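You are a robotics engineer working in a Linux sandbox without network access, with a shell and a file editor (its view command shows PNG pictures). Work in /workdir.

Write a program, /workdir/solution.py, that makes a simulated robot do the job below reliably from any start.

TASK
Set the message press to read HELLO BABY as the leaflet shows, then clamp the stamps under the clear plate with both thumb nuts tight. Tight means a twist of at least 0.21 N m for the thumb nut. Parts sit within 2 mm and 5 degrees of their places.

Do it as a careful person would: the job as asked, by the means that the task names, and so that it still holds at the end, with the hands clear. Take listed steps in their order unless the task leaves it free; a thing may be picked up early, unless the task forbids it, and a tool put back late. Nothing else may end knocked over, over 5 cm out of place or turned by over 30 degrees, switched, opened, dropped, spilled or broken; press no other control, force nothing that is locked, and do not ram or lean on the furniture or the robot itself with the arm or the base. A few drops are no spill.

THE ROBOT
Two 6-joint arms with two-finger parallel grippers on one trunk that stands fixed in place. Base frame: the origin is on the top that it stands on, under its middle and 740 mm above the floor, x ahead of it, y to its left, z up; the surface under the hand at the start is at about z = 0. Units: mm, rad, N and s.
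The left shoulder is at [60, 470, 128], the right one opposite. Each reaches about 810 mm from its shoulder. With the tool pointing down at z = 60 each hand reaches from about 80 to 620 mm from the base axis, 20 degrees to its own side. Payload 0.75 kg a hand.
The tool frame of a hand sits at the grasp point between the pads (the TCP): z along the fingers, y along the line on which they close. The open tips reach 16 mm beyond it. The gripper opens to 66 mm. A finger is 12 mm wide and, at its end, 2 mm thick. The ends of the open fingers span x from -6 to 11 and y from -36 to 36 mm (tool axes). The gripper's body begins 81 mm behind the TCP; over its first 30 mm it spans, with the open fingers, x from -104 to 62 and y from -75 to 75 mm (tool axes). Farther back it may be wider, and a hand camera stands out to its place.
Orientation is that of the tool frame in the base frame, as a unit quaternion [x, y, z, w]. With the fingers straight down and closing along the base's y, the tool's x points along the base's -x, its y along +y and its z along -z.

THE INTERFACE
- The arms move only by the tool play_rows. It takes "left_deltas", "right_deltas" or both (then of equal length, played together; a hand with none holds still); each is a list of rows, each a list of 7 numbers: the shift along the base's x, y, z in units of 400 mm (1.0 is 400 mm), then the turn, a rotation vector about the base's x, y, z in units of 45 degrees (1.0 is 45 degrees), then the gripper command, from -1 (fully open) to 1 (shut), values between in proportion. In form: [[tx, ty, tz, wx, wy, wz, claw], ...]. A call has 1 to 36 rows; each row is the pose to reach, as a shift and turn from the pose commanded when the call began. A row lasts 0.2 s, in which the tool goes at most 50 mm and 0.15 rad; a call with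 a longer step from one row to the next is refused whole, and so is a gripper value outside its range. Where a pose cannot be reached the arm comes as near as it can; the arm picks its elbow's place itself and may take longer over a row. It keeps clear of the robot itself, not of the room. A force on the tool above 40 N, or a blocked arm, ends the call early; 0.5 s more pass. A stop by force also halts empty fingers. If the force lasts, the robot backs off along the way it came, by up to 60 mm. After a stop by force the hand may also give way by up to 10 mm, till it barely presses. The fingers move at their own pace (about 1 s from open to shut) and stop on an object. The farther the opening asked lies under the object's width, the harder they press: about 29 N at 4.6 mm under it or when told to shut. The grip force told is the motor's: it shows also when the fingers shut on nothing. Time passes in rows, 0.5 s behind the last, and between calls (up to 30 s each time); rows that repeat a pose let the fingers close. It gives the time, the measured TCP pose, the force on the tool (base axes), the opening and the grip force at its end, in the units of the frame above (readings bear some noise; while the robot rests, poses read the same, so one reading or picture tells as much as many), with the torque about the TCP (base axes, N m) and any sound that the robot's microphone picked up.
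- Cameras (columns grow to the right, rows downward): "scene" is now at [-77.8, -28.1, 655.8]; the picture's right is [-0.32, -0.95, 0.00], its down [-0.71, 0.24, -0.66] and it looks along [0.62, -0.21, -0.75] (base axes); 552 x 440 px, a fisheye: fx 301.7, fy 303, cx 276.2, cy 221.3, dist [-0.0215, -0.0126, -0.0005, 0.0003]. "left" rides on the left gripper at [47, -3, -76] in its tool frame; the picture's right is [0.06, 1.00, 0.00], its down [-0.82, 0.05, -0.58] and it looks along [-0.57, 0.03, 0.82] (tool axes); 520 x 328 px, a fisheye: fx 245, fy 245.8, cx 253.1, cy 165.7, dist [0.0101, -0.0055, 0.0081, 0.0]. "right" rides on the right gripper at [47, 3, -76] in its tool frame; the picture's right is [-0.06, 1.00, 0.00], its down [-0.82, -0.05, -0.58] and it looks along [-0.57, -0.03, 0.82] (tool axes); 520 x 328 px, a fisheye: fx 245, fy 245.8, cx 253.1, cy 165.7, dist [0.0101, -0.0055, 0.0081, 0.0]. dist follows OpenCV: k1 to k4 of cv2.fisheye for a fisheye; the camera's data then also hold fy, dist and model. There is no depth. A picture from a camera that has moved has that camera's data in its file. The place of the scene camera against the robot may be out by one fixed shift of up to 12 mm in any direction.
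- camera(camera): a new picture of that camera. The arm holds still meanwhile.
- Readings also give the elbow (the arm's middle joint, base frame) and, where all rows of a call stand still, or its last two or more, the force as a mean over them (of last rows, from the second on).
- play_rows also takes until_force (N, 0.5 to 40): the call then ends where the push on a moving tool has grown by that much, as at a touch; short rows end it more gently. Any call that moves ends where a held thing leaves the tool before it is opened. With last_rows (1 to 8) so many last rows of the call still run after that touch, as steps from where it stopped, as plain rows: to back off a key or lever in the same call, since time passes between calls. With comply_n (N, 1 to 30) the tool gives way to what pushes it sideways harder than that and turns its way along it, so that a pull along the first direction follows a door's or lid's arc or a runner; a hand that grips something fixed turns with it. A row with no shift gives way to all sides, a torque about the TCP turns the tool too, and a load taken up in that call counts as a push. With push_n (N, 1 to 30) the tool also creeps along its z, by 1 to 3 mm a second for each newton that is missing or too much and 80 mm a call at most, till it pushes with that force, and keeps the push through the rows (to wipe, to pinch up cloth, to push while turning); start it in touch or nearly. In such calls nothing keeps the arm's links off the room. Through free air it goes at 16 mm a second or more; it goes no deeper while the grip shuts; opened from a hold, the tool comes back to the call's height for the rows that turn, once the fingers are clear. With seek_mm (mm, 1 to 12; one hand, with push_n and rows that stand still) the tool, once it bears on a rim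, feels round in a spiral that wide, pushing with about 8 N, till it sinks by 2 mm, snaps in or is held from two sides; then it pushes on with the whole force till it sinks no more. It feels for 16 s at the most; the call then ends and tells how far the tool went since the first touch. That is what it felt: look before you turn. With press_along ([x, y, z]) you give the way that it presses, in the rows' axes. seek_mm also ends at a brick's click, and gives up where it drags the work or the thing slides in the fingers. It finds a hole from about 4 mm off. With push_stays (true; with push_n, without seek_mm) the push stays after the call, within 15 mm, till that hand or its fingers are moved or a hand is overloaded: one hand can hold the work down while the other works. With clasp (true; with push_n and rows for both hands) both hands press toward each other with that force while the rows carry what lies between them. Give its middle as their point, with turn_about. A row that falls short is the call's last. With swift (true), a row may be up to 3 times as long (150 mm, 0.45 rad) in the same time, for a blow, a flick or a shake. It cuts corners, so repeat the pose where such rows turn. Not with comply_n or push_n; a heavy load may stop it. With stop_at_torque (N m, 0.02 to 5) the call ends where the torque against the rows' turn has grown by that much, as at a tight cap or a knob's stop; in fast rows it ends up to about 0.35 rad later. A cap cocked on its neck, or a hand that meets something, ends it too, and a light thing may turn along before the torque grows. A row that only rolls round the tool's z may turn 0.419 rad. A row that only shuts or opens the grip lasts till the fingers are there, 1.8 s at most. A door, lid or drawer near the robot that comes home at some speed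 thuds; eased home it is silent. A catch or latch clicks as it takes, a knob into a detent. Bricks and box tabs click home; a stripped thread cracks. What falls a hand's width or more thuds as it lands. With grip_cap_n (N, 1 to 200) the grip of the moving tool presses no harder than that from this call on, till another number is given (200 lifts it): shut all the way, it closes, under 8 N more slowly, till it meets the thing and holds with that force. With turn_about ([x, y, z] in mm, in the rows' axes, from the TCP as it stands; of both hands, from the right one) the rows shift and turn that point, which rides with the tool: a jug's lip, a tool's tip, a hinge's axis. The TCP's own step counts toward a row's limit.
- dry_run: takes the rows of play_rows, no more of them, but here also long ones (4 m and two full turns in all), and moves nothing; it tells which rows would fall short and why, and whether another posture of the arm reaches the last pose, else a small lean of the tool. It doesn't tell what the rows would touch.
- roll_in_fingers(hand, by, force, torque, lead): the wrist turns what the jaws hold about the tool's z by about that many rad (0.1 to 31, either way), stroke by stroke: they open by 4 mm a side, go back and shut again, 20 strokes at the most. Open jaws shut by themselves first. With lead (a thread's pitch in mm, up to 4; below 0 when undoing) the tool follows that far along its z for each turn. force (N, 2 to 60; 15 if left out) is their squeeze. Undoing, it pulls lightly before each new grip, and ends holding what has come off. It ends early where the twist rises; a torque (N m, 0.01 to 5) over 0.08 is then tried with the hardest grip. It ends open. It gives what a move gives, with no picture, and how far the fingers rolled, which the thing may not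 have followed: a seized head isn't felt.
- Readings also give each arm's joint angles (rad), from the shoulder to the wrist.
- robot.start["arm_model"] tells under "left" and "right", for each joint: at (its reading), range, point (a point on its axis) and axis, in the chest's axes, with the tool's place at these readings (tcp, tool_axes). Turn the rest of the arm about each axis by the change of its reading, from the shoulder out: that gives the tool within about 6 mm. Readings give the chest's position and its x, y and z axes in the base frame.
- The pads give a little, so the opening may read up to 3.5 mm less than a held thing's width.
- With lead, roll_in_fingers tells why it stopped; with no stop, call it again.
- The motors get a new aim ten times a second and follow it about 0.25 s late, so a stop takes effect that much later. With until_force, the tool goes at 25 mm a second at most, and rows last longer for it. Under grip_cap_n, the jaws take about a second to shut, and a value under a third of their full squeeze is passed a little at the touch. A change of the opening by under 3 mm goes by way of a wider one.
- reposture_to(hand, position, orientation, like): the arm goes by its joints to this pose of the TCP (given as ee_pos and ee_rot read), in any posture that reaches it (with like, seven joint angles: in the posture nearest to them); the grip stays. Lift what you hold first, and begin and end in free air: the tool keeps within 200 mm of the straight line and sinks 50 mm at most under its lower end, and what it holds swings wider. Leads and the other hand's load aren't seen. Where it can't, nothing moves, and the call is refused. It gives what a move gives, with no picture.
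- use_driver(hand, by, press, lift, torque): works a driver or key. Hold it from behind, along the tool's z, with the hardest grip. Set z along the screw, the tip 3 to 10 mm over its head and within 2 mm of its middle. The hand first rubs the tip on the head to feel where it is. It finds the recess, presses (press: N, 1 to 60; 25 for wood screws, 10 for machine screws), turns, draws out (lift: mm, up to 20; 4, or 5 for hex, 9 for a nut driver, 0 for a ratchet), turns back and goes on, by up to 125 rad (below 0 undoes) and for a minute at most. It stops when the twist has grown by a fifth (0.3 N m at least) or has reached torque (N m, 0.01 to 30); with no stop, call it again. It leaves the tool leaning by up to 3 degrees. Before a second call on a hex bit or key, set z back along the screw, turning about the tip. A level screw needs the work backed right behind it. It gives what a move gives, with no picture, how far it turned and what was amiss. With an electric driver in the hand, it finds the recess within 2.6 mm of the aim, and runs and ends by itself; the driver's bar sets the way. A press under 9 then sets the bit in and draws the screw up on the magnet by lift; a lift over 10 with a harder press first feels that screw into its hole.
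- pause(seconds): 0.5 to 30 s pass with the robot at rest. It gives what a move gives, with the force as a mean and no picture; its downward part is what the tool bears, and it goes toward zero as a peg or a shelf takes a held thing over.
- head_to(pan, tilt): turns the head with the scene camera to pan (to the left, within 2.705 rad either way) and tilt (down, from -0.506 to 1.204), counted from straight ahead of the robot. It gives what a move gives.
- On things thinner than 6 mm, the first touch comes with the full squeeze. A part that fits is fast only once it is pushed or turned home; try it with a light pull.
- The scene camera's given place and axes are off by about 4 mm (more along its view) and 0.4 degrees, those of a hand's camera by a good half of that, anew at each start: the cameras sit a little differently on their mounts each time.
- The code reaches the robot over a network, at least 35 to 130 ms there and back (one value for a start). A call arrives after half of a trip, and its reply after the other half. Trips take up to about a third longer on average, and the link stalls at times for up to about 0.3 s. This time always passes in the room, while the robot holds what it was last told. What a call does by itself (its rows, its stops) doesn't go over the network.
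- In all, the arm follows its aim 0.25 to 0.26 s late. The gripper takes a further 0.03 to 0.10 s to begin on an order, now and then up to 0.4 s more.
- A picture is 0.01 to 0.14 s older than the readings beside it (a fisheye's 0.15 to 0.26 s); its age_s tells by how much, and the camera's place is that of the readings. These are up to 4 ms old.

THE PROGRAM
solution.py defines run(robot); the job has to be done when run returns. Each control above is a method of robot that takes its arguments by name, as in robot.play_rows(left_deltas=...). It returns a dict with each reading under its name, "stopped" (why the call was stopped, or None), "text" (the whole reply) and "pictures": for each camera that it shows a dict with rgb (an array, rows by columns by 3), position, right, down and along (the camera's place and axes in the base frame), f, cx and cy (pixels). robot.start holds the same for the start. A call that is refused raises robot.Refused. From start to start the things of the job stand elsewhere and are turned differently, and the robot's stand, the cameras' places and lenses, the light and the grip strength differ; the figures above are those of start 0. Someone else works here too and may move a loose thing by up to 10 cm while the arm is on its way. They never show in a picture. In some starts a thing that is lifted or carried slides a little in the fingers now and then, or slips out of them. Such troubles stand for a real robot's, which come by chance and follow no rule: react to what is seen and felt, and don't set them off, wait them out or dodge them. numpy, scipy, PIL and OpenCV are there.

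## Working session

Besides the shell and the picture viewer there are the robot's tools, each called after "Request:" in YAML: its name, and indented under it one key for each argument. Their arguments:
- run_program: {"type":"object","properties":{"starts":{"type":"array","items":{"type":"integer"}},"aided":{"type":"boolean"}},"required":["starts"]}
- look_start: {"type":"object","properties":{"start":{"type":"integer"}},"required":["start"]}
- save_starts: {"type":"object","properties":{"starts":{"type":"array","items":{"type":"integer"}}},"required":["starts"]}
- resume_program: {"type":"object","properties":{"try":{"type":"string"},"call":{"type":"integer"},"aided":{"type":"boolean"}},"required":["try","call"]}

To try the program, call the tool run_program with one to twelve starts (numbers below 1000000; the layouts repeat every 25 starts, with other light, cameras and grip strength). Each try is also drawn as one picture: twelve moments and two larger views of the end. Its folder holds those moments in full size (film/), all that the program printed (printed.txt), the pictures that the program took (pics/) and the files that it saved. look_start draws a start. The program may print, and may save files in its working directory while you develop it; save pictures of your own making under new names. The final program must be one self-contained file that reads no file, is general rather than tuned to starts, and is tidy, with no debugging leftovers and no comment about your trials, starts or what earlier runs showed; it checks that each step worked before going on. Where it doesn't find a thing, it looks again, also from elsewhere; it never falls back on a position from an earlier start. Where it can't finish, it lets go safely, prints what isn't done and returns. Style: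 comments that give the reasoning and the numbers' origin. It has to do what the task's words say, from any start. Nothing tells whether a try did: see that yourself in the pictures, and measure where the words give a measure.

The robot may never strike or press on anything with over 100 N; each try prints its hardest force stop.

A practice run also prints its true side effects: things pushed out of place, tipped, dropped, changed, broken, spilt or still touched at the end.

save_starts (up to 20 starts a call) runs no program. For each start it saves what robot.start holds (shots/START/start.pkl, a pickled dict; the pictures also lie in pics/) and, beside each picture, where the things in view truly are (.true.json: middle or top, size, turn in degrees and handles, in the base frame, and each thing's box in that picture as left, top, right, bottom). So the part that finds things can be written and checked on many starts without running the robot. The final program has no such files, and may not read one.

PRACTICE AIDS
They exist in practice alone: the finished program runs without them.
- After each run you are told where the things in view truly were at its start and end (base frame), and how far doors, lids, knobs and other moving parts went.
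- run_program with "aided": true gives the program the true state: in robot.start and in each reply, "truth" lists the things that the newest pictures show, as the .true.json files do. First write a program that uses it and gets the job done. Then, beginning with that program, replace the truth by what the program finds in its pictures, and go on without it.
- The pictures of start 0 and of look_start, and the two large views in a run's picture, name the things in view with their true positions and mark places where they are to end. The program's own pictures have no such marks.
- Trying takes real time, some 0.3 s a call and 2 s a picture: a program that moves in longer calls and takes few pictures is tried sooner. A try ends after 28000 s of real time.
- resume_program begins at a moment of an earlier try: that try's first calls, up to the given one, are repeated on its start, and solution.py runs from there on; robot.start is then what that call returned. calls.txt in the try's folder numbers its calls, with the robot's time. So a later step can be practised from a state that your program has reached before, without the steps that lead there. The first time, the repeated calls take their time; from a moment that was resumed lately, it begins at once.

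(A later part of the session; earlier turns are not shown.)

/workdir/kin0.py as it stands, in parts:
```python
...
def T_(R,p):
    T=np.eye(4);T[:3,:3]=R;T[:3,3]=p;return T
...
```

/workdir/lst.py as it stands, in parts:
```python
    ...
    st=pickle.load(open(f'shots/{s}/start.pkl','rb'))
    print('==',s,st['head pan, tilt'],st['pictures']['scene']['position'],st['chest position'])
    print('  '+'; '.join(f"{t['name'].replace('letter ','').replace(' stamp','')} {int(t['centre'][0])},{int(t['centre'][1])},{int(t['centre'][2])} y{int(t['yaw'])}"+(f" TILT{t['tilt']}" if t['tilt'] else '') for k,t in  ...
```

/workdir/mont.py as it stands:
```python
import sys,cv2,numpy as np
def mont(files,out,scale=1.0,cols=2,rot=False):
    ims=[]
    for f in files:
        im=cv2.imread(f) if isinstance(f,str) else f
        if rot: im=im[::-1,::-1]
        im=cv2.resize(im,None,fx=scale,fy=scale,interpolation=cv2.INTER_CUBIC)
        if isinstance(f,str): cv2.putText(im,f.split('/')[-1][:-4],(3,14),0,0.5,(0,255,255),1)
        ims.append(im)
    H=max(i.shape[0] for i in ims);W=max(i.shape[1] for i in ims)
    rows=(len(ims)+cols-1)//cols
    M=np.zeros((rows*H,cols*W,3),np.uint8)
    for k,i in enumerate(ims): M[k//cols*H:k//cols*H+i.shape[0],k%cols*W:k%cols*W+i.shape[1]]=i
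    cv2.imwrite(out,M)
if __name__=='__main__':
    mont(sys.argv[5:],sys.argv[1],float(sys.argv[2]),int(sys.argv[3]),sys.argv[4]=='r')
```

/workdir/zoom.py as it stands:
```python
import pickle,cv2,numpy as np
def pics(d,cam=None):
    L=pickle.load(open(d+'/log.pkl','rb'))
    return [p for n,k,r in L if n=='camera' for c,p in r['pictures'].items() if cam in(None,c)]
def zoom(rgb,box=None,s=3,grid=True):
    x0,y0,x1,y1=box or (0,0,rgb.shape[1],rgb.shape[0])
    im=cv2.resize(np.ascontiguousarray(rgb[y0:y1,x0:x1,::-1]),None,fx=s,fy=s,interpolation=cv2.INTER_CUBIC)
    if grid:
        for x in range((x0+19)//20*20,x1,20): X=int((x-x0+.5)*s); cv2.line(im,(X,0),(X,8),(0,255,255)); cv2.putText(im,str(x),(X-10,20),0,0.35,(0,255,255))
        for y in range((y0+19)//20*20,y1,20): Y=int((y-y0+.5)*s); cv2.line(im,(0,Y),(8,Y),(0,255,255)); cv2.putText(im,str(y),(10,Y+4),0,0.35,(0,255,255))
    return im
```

View /workdir/v/a.png

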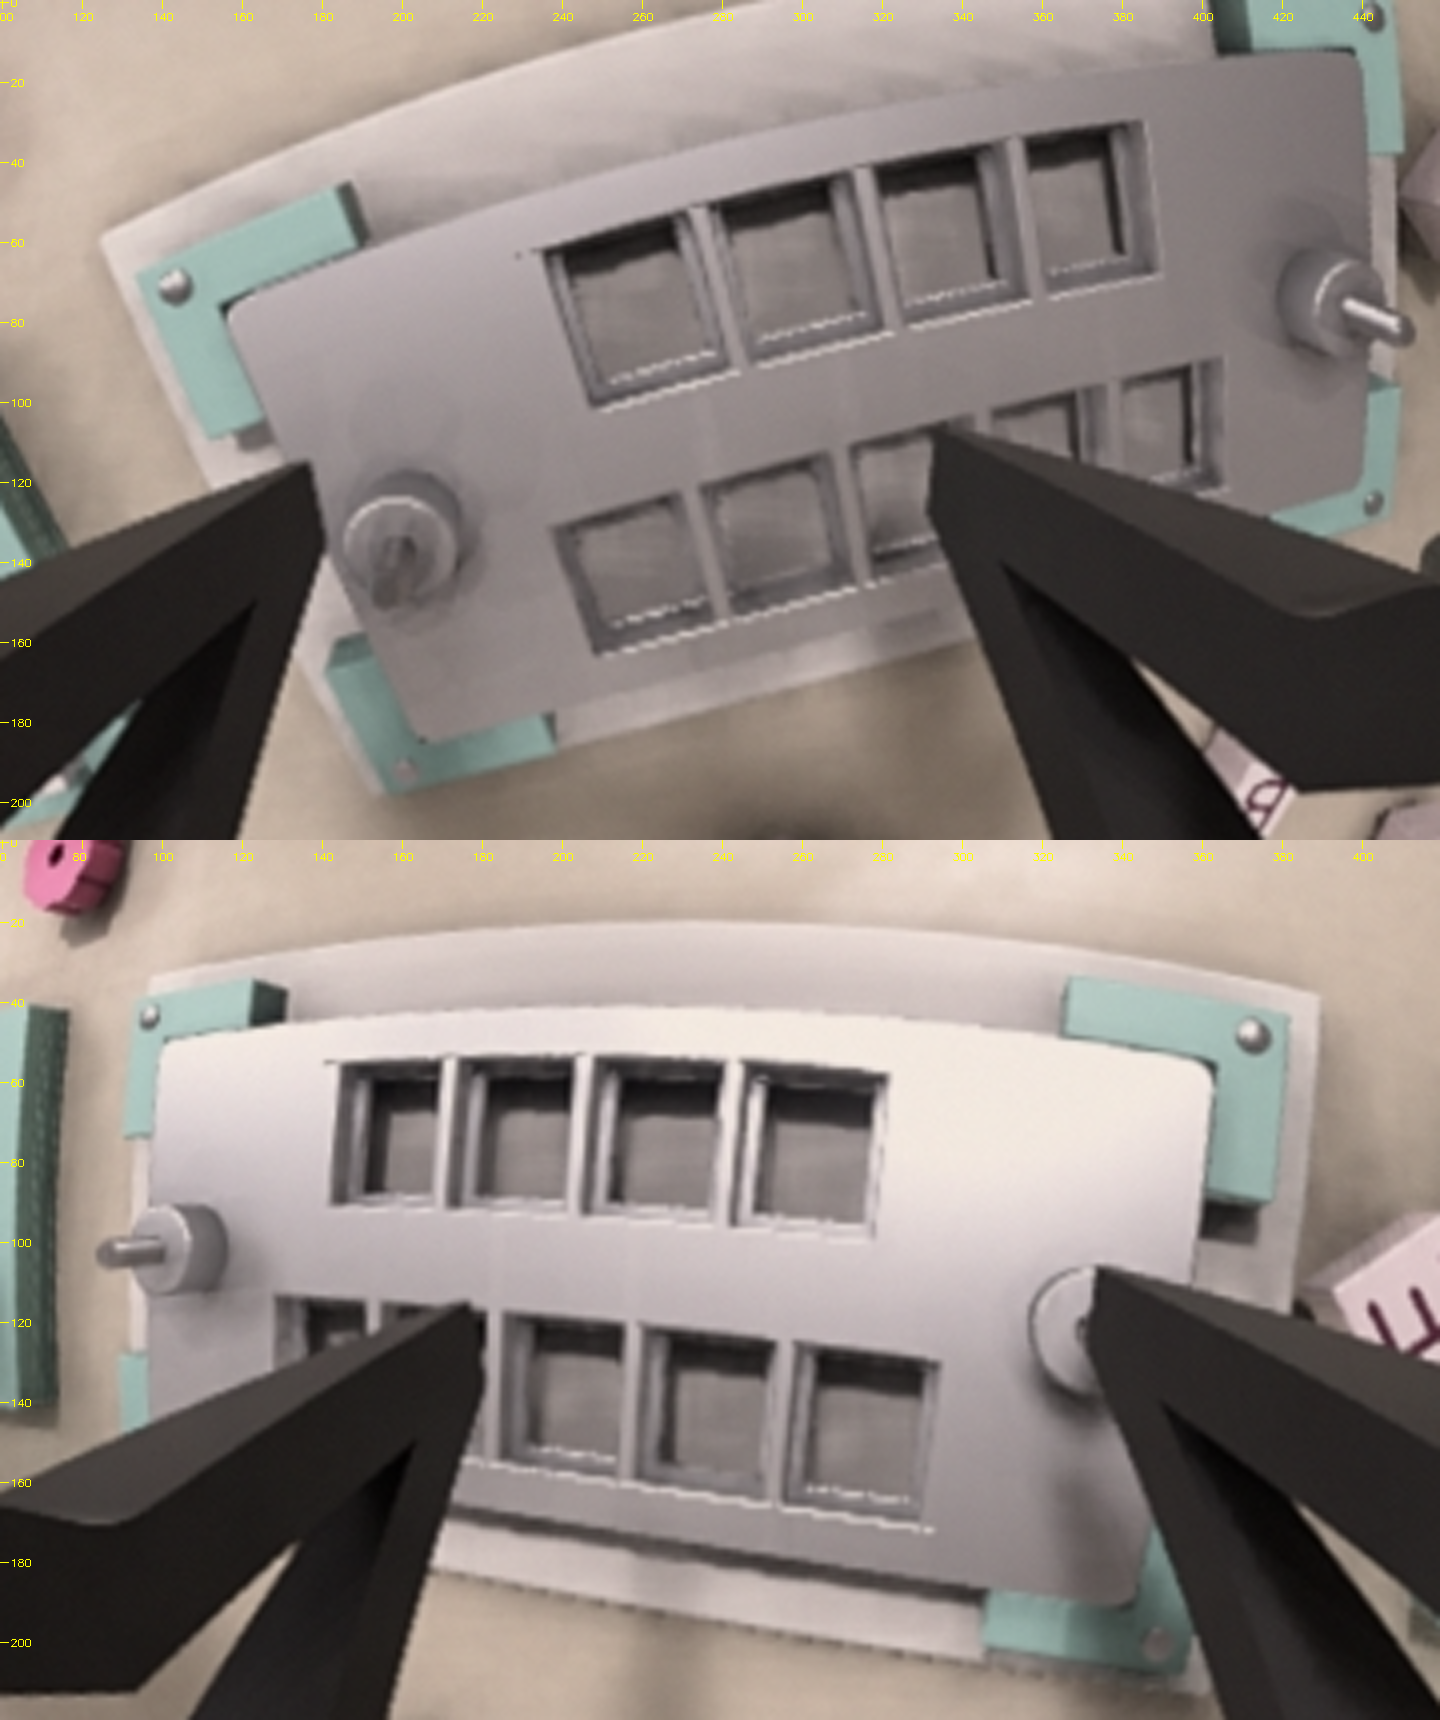

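```bash
cd /workdir; cat > vis0.py <<'E'
import numpy as np, cv2
from scipy.spatial.transform import Rotation as Rot
from scipy.optimize import least_squares
from kin0 import T_
def camT(p):
    R=np.array([p['right'],p['down'],p['along']]).T
    return T_(Rot.from_matrix(R).as_matrix(),p['position'])
def proj(p,X):
    r=np.hypot(X[...,0],X[...,1])+1e-9; th=np.arctan2(r,X[...,2]); k=p['dist']; t2=th*th
    d=th*(1+t2*(k[0]+t2*(k[1]+t2*(k[2]+t2*k[3]))))/r
    return np.stack([p['f']*d*X[...,0]+p['cx'],p['fy']*d*X[...,1]+p['cy']],-1)
def unproj(p,uv):
    uv=np.asarray(uv,float)
    a=(uv[...,0]-p['cx'])/p['f'];b=(uv[...,1]-p['cy'])/p['fy'];d=np.hypot(a,b)+1e-9;th=d.copy();k=p['dist']
    for _ in range(6): t2=th*th; th=d/(1+t2*(k[0]+t2*(k[1]+t2*(k[2]+t2*k[3]))))
    s=np.sin(th)/d
    return np.stack([a*s,b*s,np.cos(th)],-1)
def inv(T): return np.linalg.inv(T)
def ap(T,X): return np.asarray(X,float)@T[:3,:3].T+T[:3,3]
def exp6(v): return T_(Rot.from_rotvec(v[3:]).as_matrix(),v[:3])
def log6(T): return np.r_[T[:3,3],Rot.from_matrix(T[:3,:3]).as_rotvec()]
def pnp(p,T0,X,uv):
    f=lambda v:(proj(p,ap(inv(T0@exp6(v)),X))-uv).ravel()
    s=least_squares(f,np.zeros(6)); return T0@exp6(s.x),s.fun
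def rect(p,T,z,xr,yr,s=5):
    xs=np.arange(xr[1],xr[0],-1/s);ys=np.arange(yr[1],yr[0],-1/s)
    X=np.stack(np.broadcast_arrays(xs[:,None],ys[None,:],z),-1)
    uv=proj(p,ap(inv(T),X)).astype(np.float32)
    return cv2.remap(p['rgb'],uv[...,0],uv[...,1],cv2.INTER_CUBIC)
E
python3 - <<'E'
from zoom import *; from vis0 import *
P=pics('runs/005_start4');p=P[18]
uv=np.array([(220,305),(1362,52),(1362,486),(420,748)])/4+[100-.5,-.5]
X=np.array([(-44,-100,20),(-44,100,20),(44,100,20),(44,-100,20)])+[295,-130,0]
T,r=pnp(p,camT(p),X,uv);print(r,log6(inv(camT(p))@T),T[:3,3]-p['position'])
im=np.ascontiguousarray(rect(p,T,20,(295-70,295+70),(-130-125,-130+125),6)[...,::-1])
for y in range(-120,121,10): c=int((125-y)*6);cv2.line(im,(c,0),(c,10),(0,255,255));cv2.putText(im,str(y),(c-10,22),0,.4,(0,255,255))
for x in range(-60,61,10): c=int((70-x)*6);cv2.line(im,(0,c),(10,c),(0,255,255));cv2.putText(im,str(x),(12,c+4),0,.4,(0,255,255))
cv2.imwrite('v/a.png',im)
E
```

```text
[-0.22189828 -0.10689115 -0.06932811 -0.13330387 -0.09609707  0.29499015
  0.36820398 -0.03086365] [-6.04849806  3.01192154  1.89924227  0.01770032  0.01507363 -0.00678843] [ 1.66386134 -6.8150083  -0.22438494]
```

View /workdir/v/a.png

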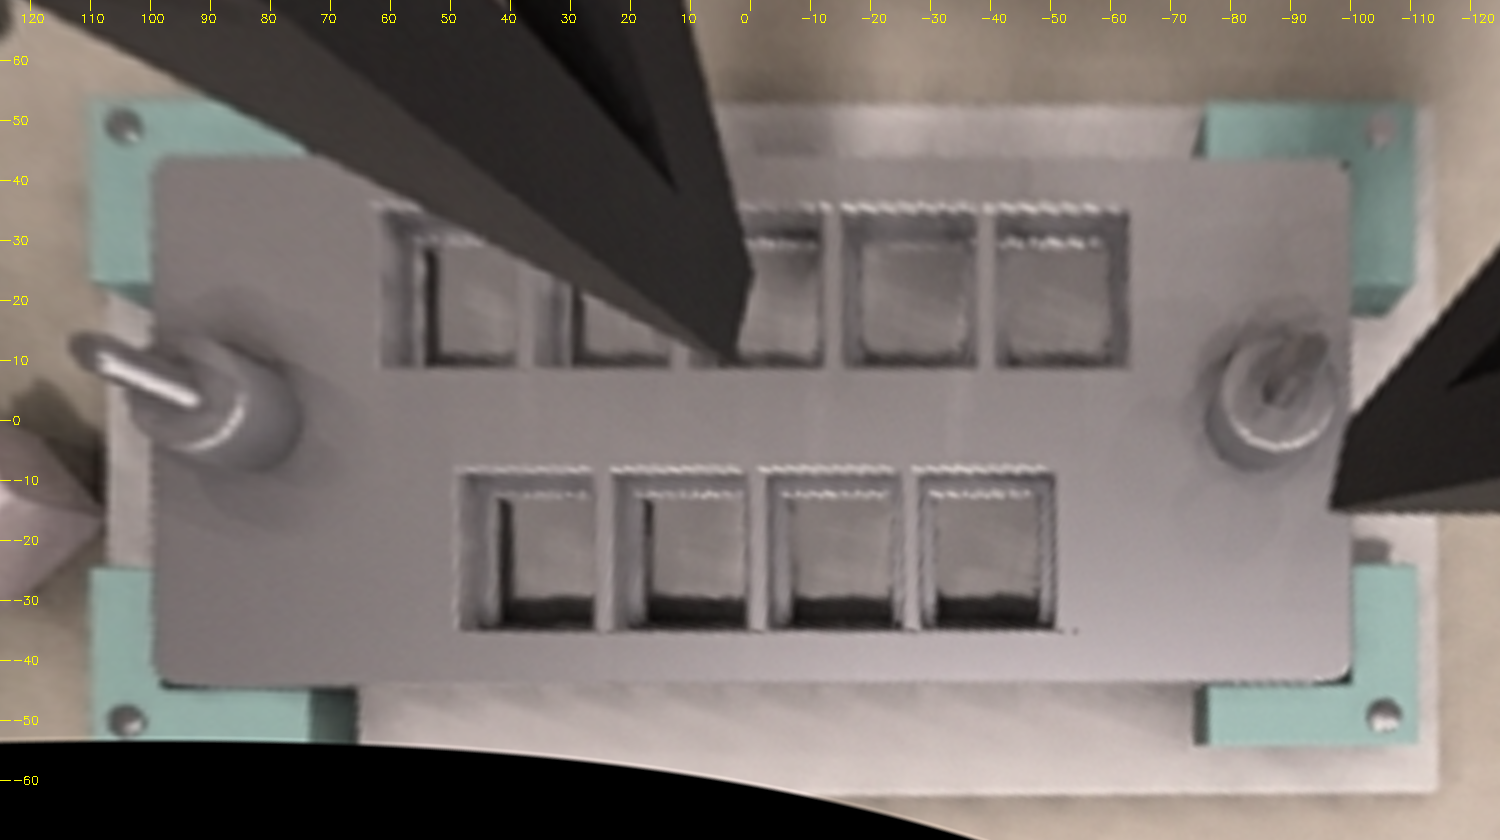

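```bash
cd /workdir; python3 - <<'E'
from zoom import *; from vis0 import *
from mont import mont
P=pics('runs/005_start4');Q=pics('runs/004_start0','right')
ims=[zoom(P[0]['rgb'],(200,45,300,180),5),zoom(P[2]['rgb'],(210,20,310,155),5),zoom(P[8]['rgb'],(170,10,270,145),5),
zoom(Q[11]['rgb'],(210,80,300,170),5.5),zoom(Q[9]['rgb'],(210,180,270,240),8),zoom(Q[13]['rgb'],(390,0,480,80),5.5)]
mont(ims,'v/a.png',1,3)
E
```

```text
Traceback (most recent call last):
  File "<stdin>", line 3, in <module>
  File "/workdir/zoom.py", line 4, in pics
    return [p for n,k,r in L if n=='camera' for c,p in r['pictures'].items() if cam in(None,c)]
                  ^^^^^
ValueError: too many values to unpack (expected 3)
```

View /workdir/v/a.png

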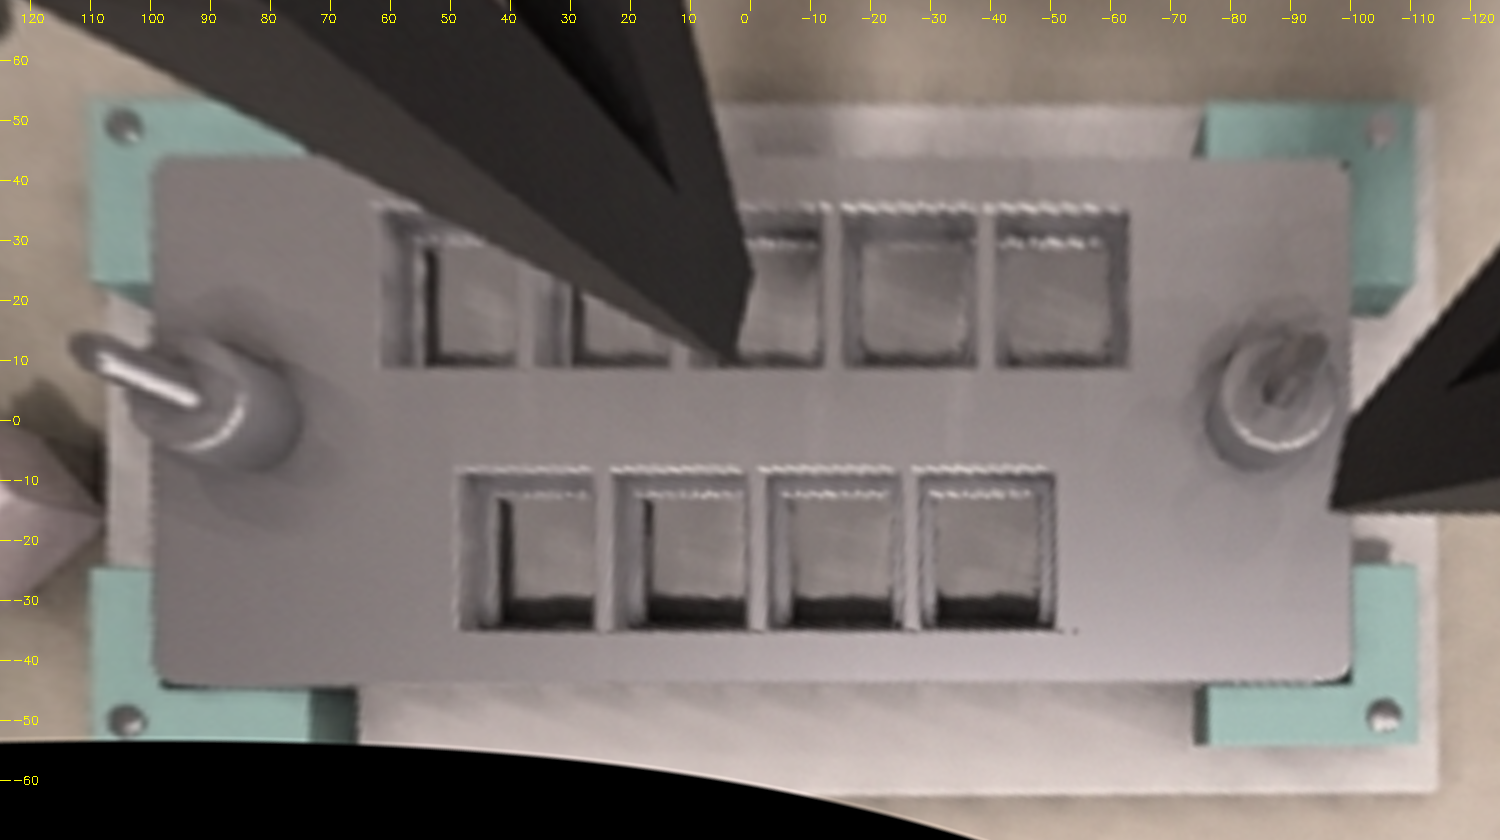

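```bash
cd /workdir; python3 - <<'E'
from zoom import *; from vis0 import *
from mont import mont
P=pics('runs/005_start4');Q=[r['pictures']['right'] for r in pickle.load(open('runs/004_start0/log.pkl','rb')) if 'right' in r['pictures']]
ims=[zoom(P[0]['rgb'],(200,45,300,135),5),zoom(P[2]['rgb'],(210,30,310,120),5),zoom(P[8]['rgb'],(170,20,270,110),5),
zoom(Q[11]['rgb'],(210,80,300,170),5.5),zoom(Q[9]['rgb'],(210,180,270,240),8),zoom(Q[13]['rgb'],(390,0,480,80),5.5)]
mont(ims,'v/a.png',1,3)
E
```

```text
(no output)
```

View /workdir/v/a.png

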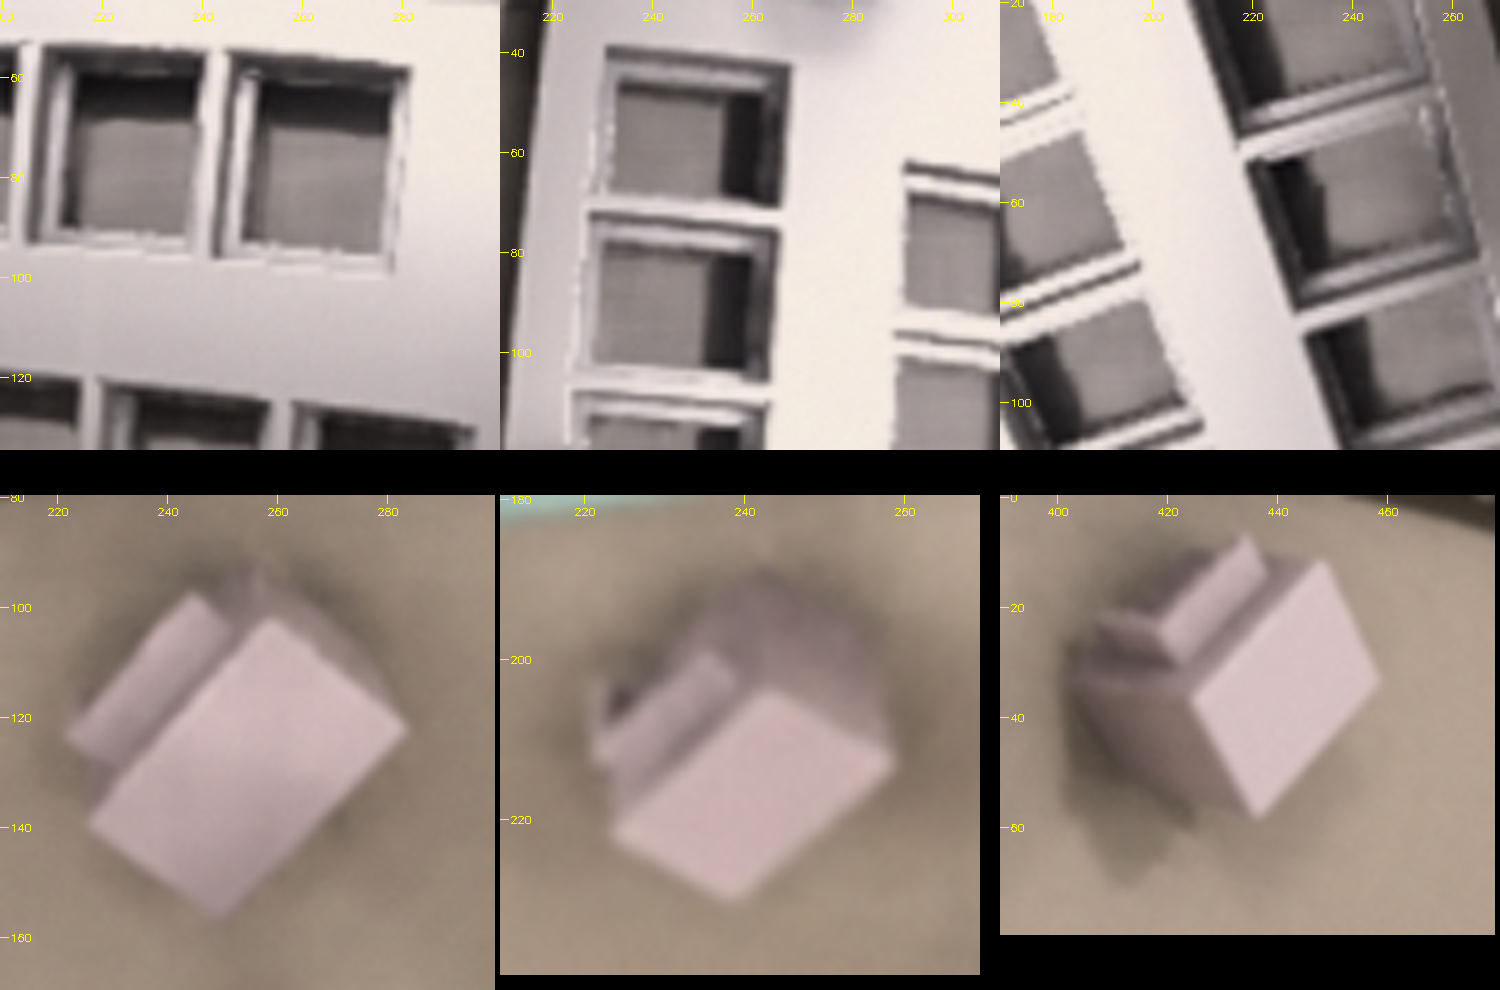

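```bash
cd /workdir; cat > ba.py <<'E'
import pickle,sys
from vis0 import *; from kin0 import *; from zoom import *
from scipy import ndimage as ndi
np.set_printoptions(linewidth=200,suppress=True,precision=2)
G0=dict(zt=20,px=13.3,py=11.3,row=22,pitch=25,zb=20,bx=54,by=110,bi=44.3,bj=100.3,ax=20,ay=76,zs=8,sx=59,sy=115,sty=85,zp=32,rp=9)
def seg(a,b,step,kind,m=1.0):
    a=np.array(a,float);b=np.array(b,float);L=np.linalg.norm(b-a);t=(b-a)/L
    return a,b,kind
def model(g):
    S=[]
    def add(a,b,kind,n,m=.08):
        a=np.array(a,float);b=np.array(b,float)
        for s in np.linspace(m,1-m,n): S.append(np.r_[a+(b-a)*s,(b-a)/np.linalg.norm(b-a),kind])
    zt=g['zt']
    for s in(1,-1):
        add((44*s,-72,zt),(44*s,72,zt),0,24,.02); add((-18,100*s,zt),(18,100*s,zt),0,6)
        add((g['sx']*s,-112,g['zs']),(g['sx']*s,112,g['zs']),3,30,.02); add((-56,g['sy']*s,g['zs']),(56,g['sy']*s,g['zs']),3,15,.02)
    for x,n in((g['row'],5),(-g['row'],4)):
        for i in range(n):
            y=(i-(n-1)/2)*g['pitch']
            for s in(1,-1):
                add((x+s*g['px'],y-g['py'],zt),(x+s*g['px'],y+g['py'],zt),4,5,.15)
                add((x-g['px'],y+s*g['py'],zt),(x+g['px'],y+s*g['py'],zt),4,5,.15)
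    zb=g['zb']
    for a in(1,-1):
        for b in(1,-1):
            c=[(g['bi'],g['ay']),(g['bx'],g['ay']),(g['bx'],g['by']),(g['ax'],g['by']),(g['ax'],g['bj'])]
            for (u,v),(u2,v2),n in zip(c,c[1:],(3,8,8,3)): add((a*u,b*v,zb),(a*u2,b*v2,zb),1,n,.2 if n==3 else .08)
    return np.array(S)
def chans(p):
    f=p['rgb'].astype(np.float32); l=np.log(f+8)
    return np.dstack([l.mean(2),(l[...,0]-l[...,1])*2,(l[...,2]-l[...,1])*2]).astype(np.float32)
def fingers(p):
    g=p['rgb'].max(2); m=(g<75).astype(np.uint8); m=cv2.morphologyEx(m,cv2.MORPH_OPEN,np.ones((7,7),np.uint8))
    n,lab,st,_=cv2.connectedComponentsWithStats(m); keep=np.isin(lab,[i for i in range(1,n) if st[i,4]>1500])
    return cv2.dilate(keep.astype(np.uint8),np.ones((11,11),np.uint8))>0
def match(p,C,M,T,S,rng,sig):
    Ti=inv(T);X=ap(Ti,S[:,:3]);uv=proj(p,X);d=proj(p,ap(Ti,S[:,:3]+S[:,3:6]*.5))-uv
    d/=np.linalg.norm(d,axis=1)[:,None]+1e-9;n=np.c_[-d[:,1],d[:,0]]
    ok=(uv[:,0]>3)&(uv[:,0]<516)&(uv[:,1]>3)&(uv[:,1]<324)
    ok[ok]&=~M[uv[ok,1].astype(int),uv[ok,0].astype(int)]
    o=np.arange(-rng-3,rng+3.01,.5)
    pr=0
    for a in(-1.5,0,1.5):
        q=(uv[:,None]+n[:,None]*o[None,:,None]+a*d[:,None]).astype(np.float32)
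        pr=pr+cv2.remap(C,q[...,0],q[...,1],cv2.INTER_LINEAR,borderMode=cv2.BORDER_REPLICATE)/3
    gr=ndi.gaussian_filter1d(pr,sig*2,axis=1,order=1)*2
    r=np.linalg.norm(gr,axis=2); r[S[:,6]==1]=np.abs(gr[S[:,6]==1][...,1])
    r=r[:,5:-5];o=o[5:-5]
    pk=(r[:,1:-1]>=r[:,:-2])&(r[:,1:-1]>r[:,2:])
    sc=np.where(pk,np.minimum(r[:,1:-1],.08)*np.exp(-.5*(o[1:-1]/(rng*.6))**2),0)
    j=sc.argmax(1)+1;i=np.arange(len(j));a,b,c=r[i,j-1],r[i,j],r[i,j+1]
    off=o[j]+.25*(a-c)/(a-2*b+c-1e-9)
    ok&=(sc.max(1)>0)&(b>.012)
    return ok,uv+n*off[:,None],n,np.minimum(b,.05)/.05
def refine(p,C,M,T,S,sched):
    for rng,sig,kinds in sched:
        s=S[np.isin(S[:,6],kinds)]
        ok,uv,n,w=match(p,C,M,T,s,rng,sig)
        T0=T
        f=lambda v:np.r_[(((proj(p,ap(inv(T0@exp6(v)),s[ok,:3]))-uv[ok])*n[ok]).sum(1))*w[ok],v[:3]/10,v[3:]/.05]
        r=least_squares(f,np.zeros(6),loss='cauchy',f_scale=rng/5,x_scale=[100,100,100,1,1,1]);T=T0@exp6(r.x)
    return T,r.fun[:-6]
def coarse(p,C,T):
    teal=np.clip((np.median(C[...,1])-C[...,1]-.2)/.2,0,1).astype(np.float32);teal[fingers(p)]=0
    teal=cv2.GaussianBlur(teal,(0,0),1.5)
    g=G0;pos=[];neg=[]
    for a in(1,-1):
        for b in(1,-1):
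            pos+=[(a*49,b*v,20) for v in(80,88,96,105)]+[(a*u,b*105,20) for u in(24,32,40)]
            neg+=[(a*39,b*v,20) for v in(80,88,96)]+[(a*u,b*95,20) for u in(24,32)]+[(a*49,b*68,20),(a*12,b*105,20)]
    X=np.array(pos+neg,float);w=np.r_[np.ones(len(pos)),-np.ones(len(neg))]
    rs=np.random.default_rng(0);best=np.zeros(6);sd=np.array([5,5,5,.04,.04,.04])
    Xc=ap(inv(T),X)
    for it in range(5):
        V=best+rs.normal(size=(3000,6))*sd;V[0]=best
        Y=np.einsum('kji,knj->kni',Rot.from_rotvec(V[:,3:]).as_matrix(),Xc[None]-V[:,None,:3])
        q=proj(p,Y).astype(np.float32);s=cv2.remap(teal,q[...,0],q[...,1],cv2.INTER_LINEAR)@w-.3*((V/[5,5,5,.04,.04,.04])**2).sum(1)
        best=V[s.argmax()];sd=sd*.6
    return T@exp6(best)
def draw(p,T,S,s=2):
    im=zoom(p['rgb'],None,s,False)
    for u in proj(p,ap(inv(T),S[:,:3])): cv2.circle(im,tuple(((u+.5)*s*16-8).astype(int)),10,(0,0,255),-1,cv2.LINE_AA,4)
    return im
def load(d,origin,h='right'):
    L=pickle.load(open(d+'/log.pkl','rb'));out=[]
    for n,k,r in L:
        if h+'_joint angles' in r: last=r
        if n=='camera' and h in r['pictures']:
            p=r['pictures'][h];T=camT(p);T[:3,3]-=origin
            out.append(dict(p=p,Tread=T,r=last,C=chans(p),M=fingers(p)))
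    return L[0][2],out
def bundle(D,g,free):
    S=model(g);ms=[match(d['p'],d['C'],d['M'],d['T'],S,2.5,.8) for d in D]
    def f(x):
        gg=dict(g,**dict(zip(free,x[:len(free)])));S=model(gg);out=[]
        for i,(d,(ok,uv,n,w)) in enumerate(zip(D,ms)):
            out.append(((proj(d['p'],ap(inv(d['T']@exp6(x[len(free)+6*i:][:6])),S[ok,:3]))-uv[ok])*n[ok]).sum(1)*w[ok])
        return np.concatenate(out)
    x=np.r_[[g[k] for k in free],np.zeros(6*len(D))];nf=len(free);idx=np.concatenate([[i]*m[0].sum() for i,m in enumerate(ms)])
    for it in range(6):
        r=f(x);J=np.zeros((len(r),len(x)))
        for k in range(nf): y=x.copy();y[k]+=.01;J[:,k]=(f(y)-r)/.01
        for k in range(6): y=x.copy();e=.01 if k<3 else 1e-4;y[nf+k::6]+=e;J[np.arange(len(r)),nf+6*idx+k]=(f(y)-r)/e
        w=1/(1+(r/.4)**2);x-=np.linalg.solve(J.T@(J*w[:,None])+1e-6*np.eye(len(x)),J.T@(w*r))
    for i,d in enumerate(D): d['T']=d['T']@exp6(x[nf+6*i:][:6])
    return dict(g,**dict(zip(free,x[:nf].round(2).tolist()))),np.median(abs(r))
if __name__=='__main__':
    res={}
    for run in('runs/005_start4','runs/005_start6'):
        st,D=load(run,[295,-130,0]);S=model(G0)
        for d in D:
            T=coarse(d['p'],d['C'],d['Tread'])
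            d['T'],r=refine(d['p'],d['C'],d['M'],T,S,[(8,1.5,[1]),(6,1.5,[0,1]),(4,1,[0,1,4]),(3,1,[0,1,4]),(2,.8,[0,1,4])])
            d['q']=np.median(abs(r))
        print([round(d['q'],2) for d in D])
        g=dict(G0)
        for it in range(4):
            g,m=bundle(D,g,['px','py','row','pitch','zb','bx','by','ax','ay','zs','sx','sy']);print(g,m)
        res[run]=(st,D,g)
    pickle.dump(res,open('ba.pkl','wb'))
    from mont import mont
    st,D,g=res['runs/005_start4']
    mont([draw(D[i]['p'],D[i]['T'],model(g),3)[:660,300:1200] for i in(0,2,13,18)],'v/a.png',1,2)
E
time python3 ba.py
```

```text
[np.float64(0.33), np.float64(0.36), np.float64(0.29), np.float64(0.25), np.float64(0.38), np.float64(0.34), np.float64(0.44), np.float64(0.36), np.float64(0.52), np.float64(0.32), np.float64(0.34), np.float64(0.45), np.float64(0.44), np.float64(0.29), np.float64(0.3), np.float64(0.25), np.float64(0.42), np.float64(0.37), np.float64(0.38), np.float64(0.36), np.float64(0.47), np.float64(0.29), np.float64(0.3), np.float64(0.32), np.float64(0.39), np.float64(0.41), np.float64(0.31), np.float64(0.28), np.float64(0.31), np.float64(0.26), np.float64(0.35), np.float64(0.4), np.float64(0.56), np.float64(0.33), np.float64(0.39), np.float64(0.46)]
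{'zt': 20, 'px': 13.01, 'py': 11.19, 'row': 21.89, 'pitch': 25.22, 'zb': 18.85, 'bx': 54.7, 'by': 111.15, 'bi': 44.3, 'bj': 100.3, 'ax': 21.79, 'ay': 75.36, 'zs': 9.03, 'sx': 59.22, 'sy': 114.96, 'sty': 85, 'zp': 32, 'rp': 9} 0.2957501304938993
{'zt': 20, 'px': 13.0, 'py': 11.18, 'row': 21.89, 'pitch': 25.27, 'zb': 18.1, 'bx': 55.02, 'by': 111.72, 'bi': 44.3, 'bj': 100.3, 'ax': 22.93, 'ay': 75.1, 'zs': 10.61, 'sx': 59.37, 'sy': 114.67, 'sty': 85, 'zp': 32, 'rp': 9} 0.29513220083939296
{'zt': 20, 'px': 13.0, 'py': 11.18, 'row': 21.89, 'pitch': 25.29, 'zb': 17.64, 'bx': 55.27, 'by': 112.0, 'bi': 44.3, 'bj': 100.3, 'ax': 23.18, 'ay': 75.03, 'zs': 11.01, 'sx': 59.74, 'sy': 115.35, 'sty': 85, 'zp': 32, 'rp': 9} 0.30025658042850034
{'zt': 20, 'px': 12.99, 'py': 11.19, 'row': 21.9, 'pitch': 25.3, 'zb': 17.45, 'bx': 55.42, 'by': 112.09, 'bi': 44.3, 'bj': 100.3, 'ax': 23.23, 'ay': 74.94, 'zs': 10.49, 'sx': 60.69, 'sy': 116.36, 'sty': 85, 'zp': 32, 'rp': 9} 0.30068901975699136
[np.float64(0.33), np.float64(0.4), np.float64(0.37), np.float64(0.32), np.float64(0.33), np.float64(0.35), np.float64(0.58), np.float64(0.36), np.float64(0.49), np.float64(0.33), np.float64(0.29), np.float64(0.56), np.float64(0.66), np.float64(0.28), np.float64(0.26), np.float64(0.23), np.float64(0.26), np.float64(0.33), np.float64(0.4), np.float64(0.35), np.float64(0.48), np.float64(0.3), np.float64(0.41), np.float64(0.31), np.float64(0.4), np.float64(0.38), np.float64(0.27), np.float64(0.39), np.float64(0.33), np.float64(0.25), np.float64(0.32), np.float64(0.36), np.float64(0.45), np.float64(0.35), np.float64(0.36), np.float64(0.44)]
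{'zt': 20, 'px': 13.1, 'py': 11.21, 'row': 21.95, 'pitch': 25.34, 'zb': 18.85, 'bx': 54.8, 'by': 111.42, 'bi': 44.3, 'bj': 100.3, 'ax': 21.59, 'ay': 75.73, 'zs': 7.9, 'sx': 59.73, 'sy': 115.64, 'sty': 85, 'zp': 32, 'rp': 9} 0.29337301335680466
{'zt': 20, 'px': 13.1, 'py': 11.22, 'row': 21.95, 'pitch': 25.41, 'zb': 18.19, 'bx': 55.08, 'by': 111.95, 'bi': 44.3, 'bj': 100.3, 'ax': 22.63, 'ay': 75.55, 'zs': 8.63, 'sx': 60.51, 'sy': 115.43, 'sty': 85, 'zp': 32, 'rp': 9} 0.27464229859646916
{'zt': 20, 'px': 13.09, 'py': 11.24, 'row': 21.95, 'pitch': 25.44, 'zb': 17.85, 'bx': 55.29, 'by': 112.17, 'bi': 44.3, 'bj': 100.3, 'ax': 22.98, 'ay': 75.44, 'zs': 8.38, 'sx': 61.68, 'sy': 115.81, 'sty': 85, 'zp': 32, 'rp': 9} 0.27335536807958355
{'zt': 20, 'px': 13.09, 'py': 11.23, 'row': 21.95, 'pitch': 25.43, 'zb': 17.68, 'bx': 55.38, 'by': 112.22, 'bi': 44.3, 'bj': 100.3, 'ax': 23.1, 'ay': 75.29, 'zs': 6.48, 'sx': 63.19, 'sy': 117.03, 'sty': 85, 'zp': 32, 'rp': 9} 0.26384543496298946
real	1m16.114s
user	1m20.564s
sys	0m2.889s
```

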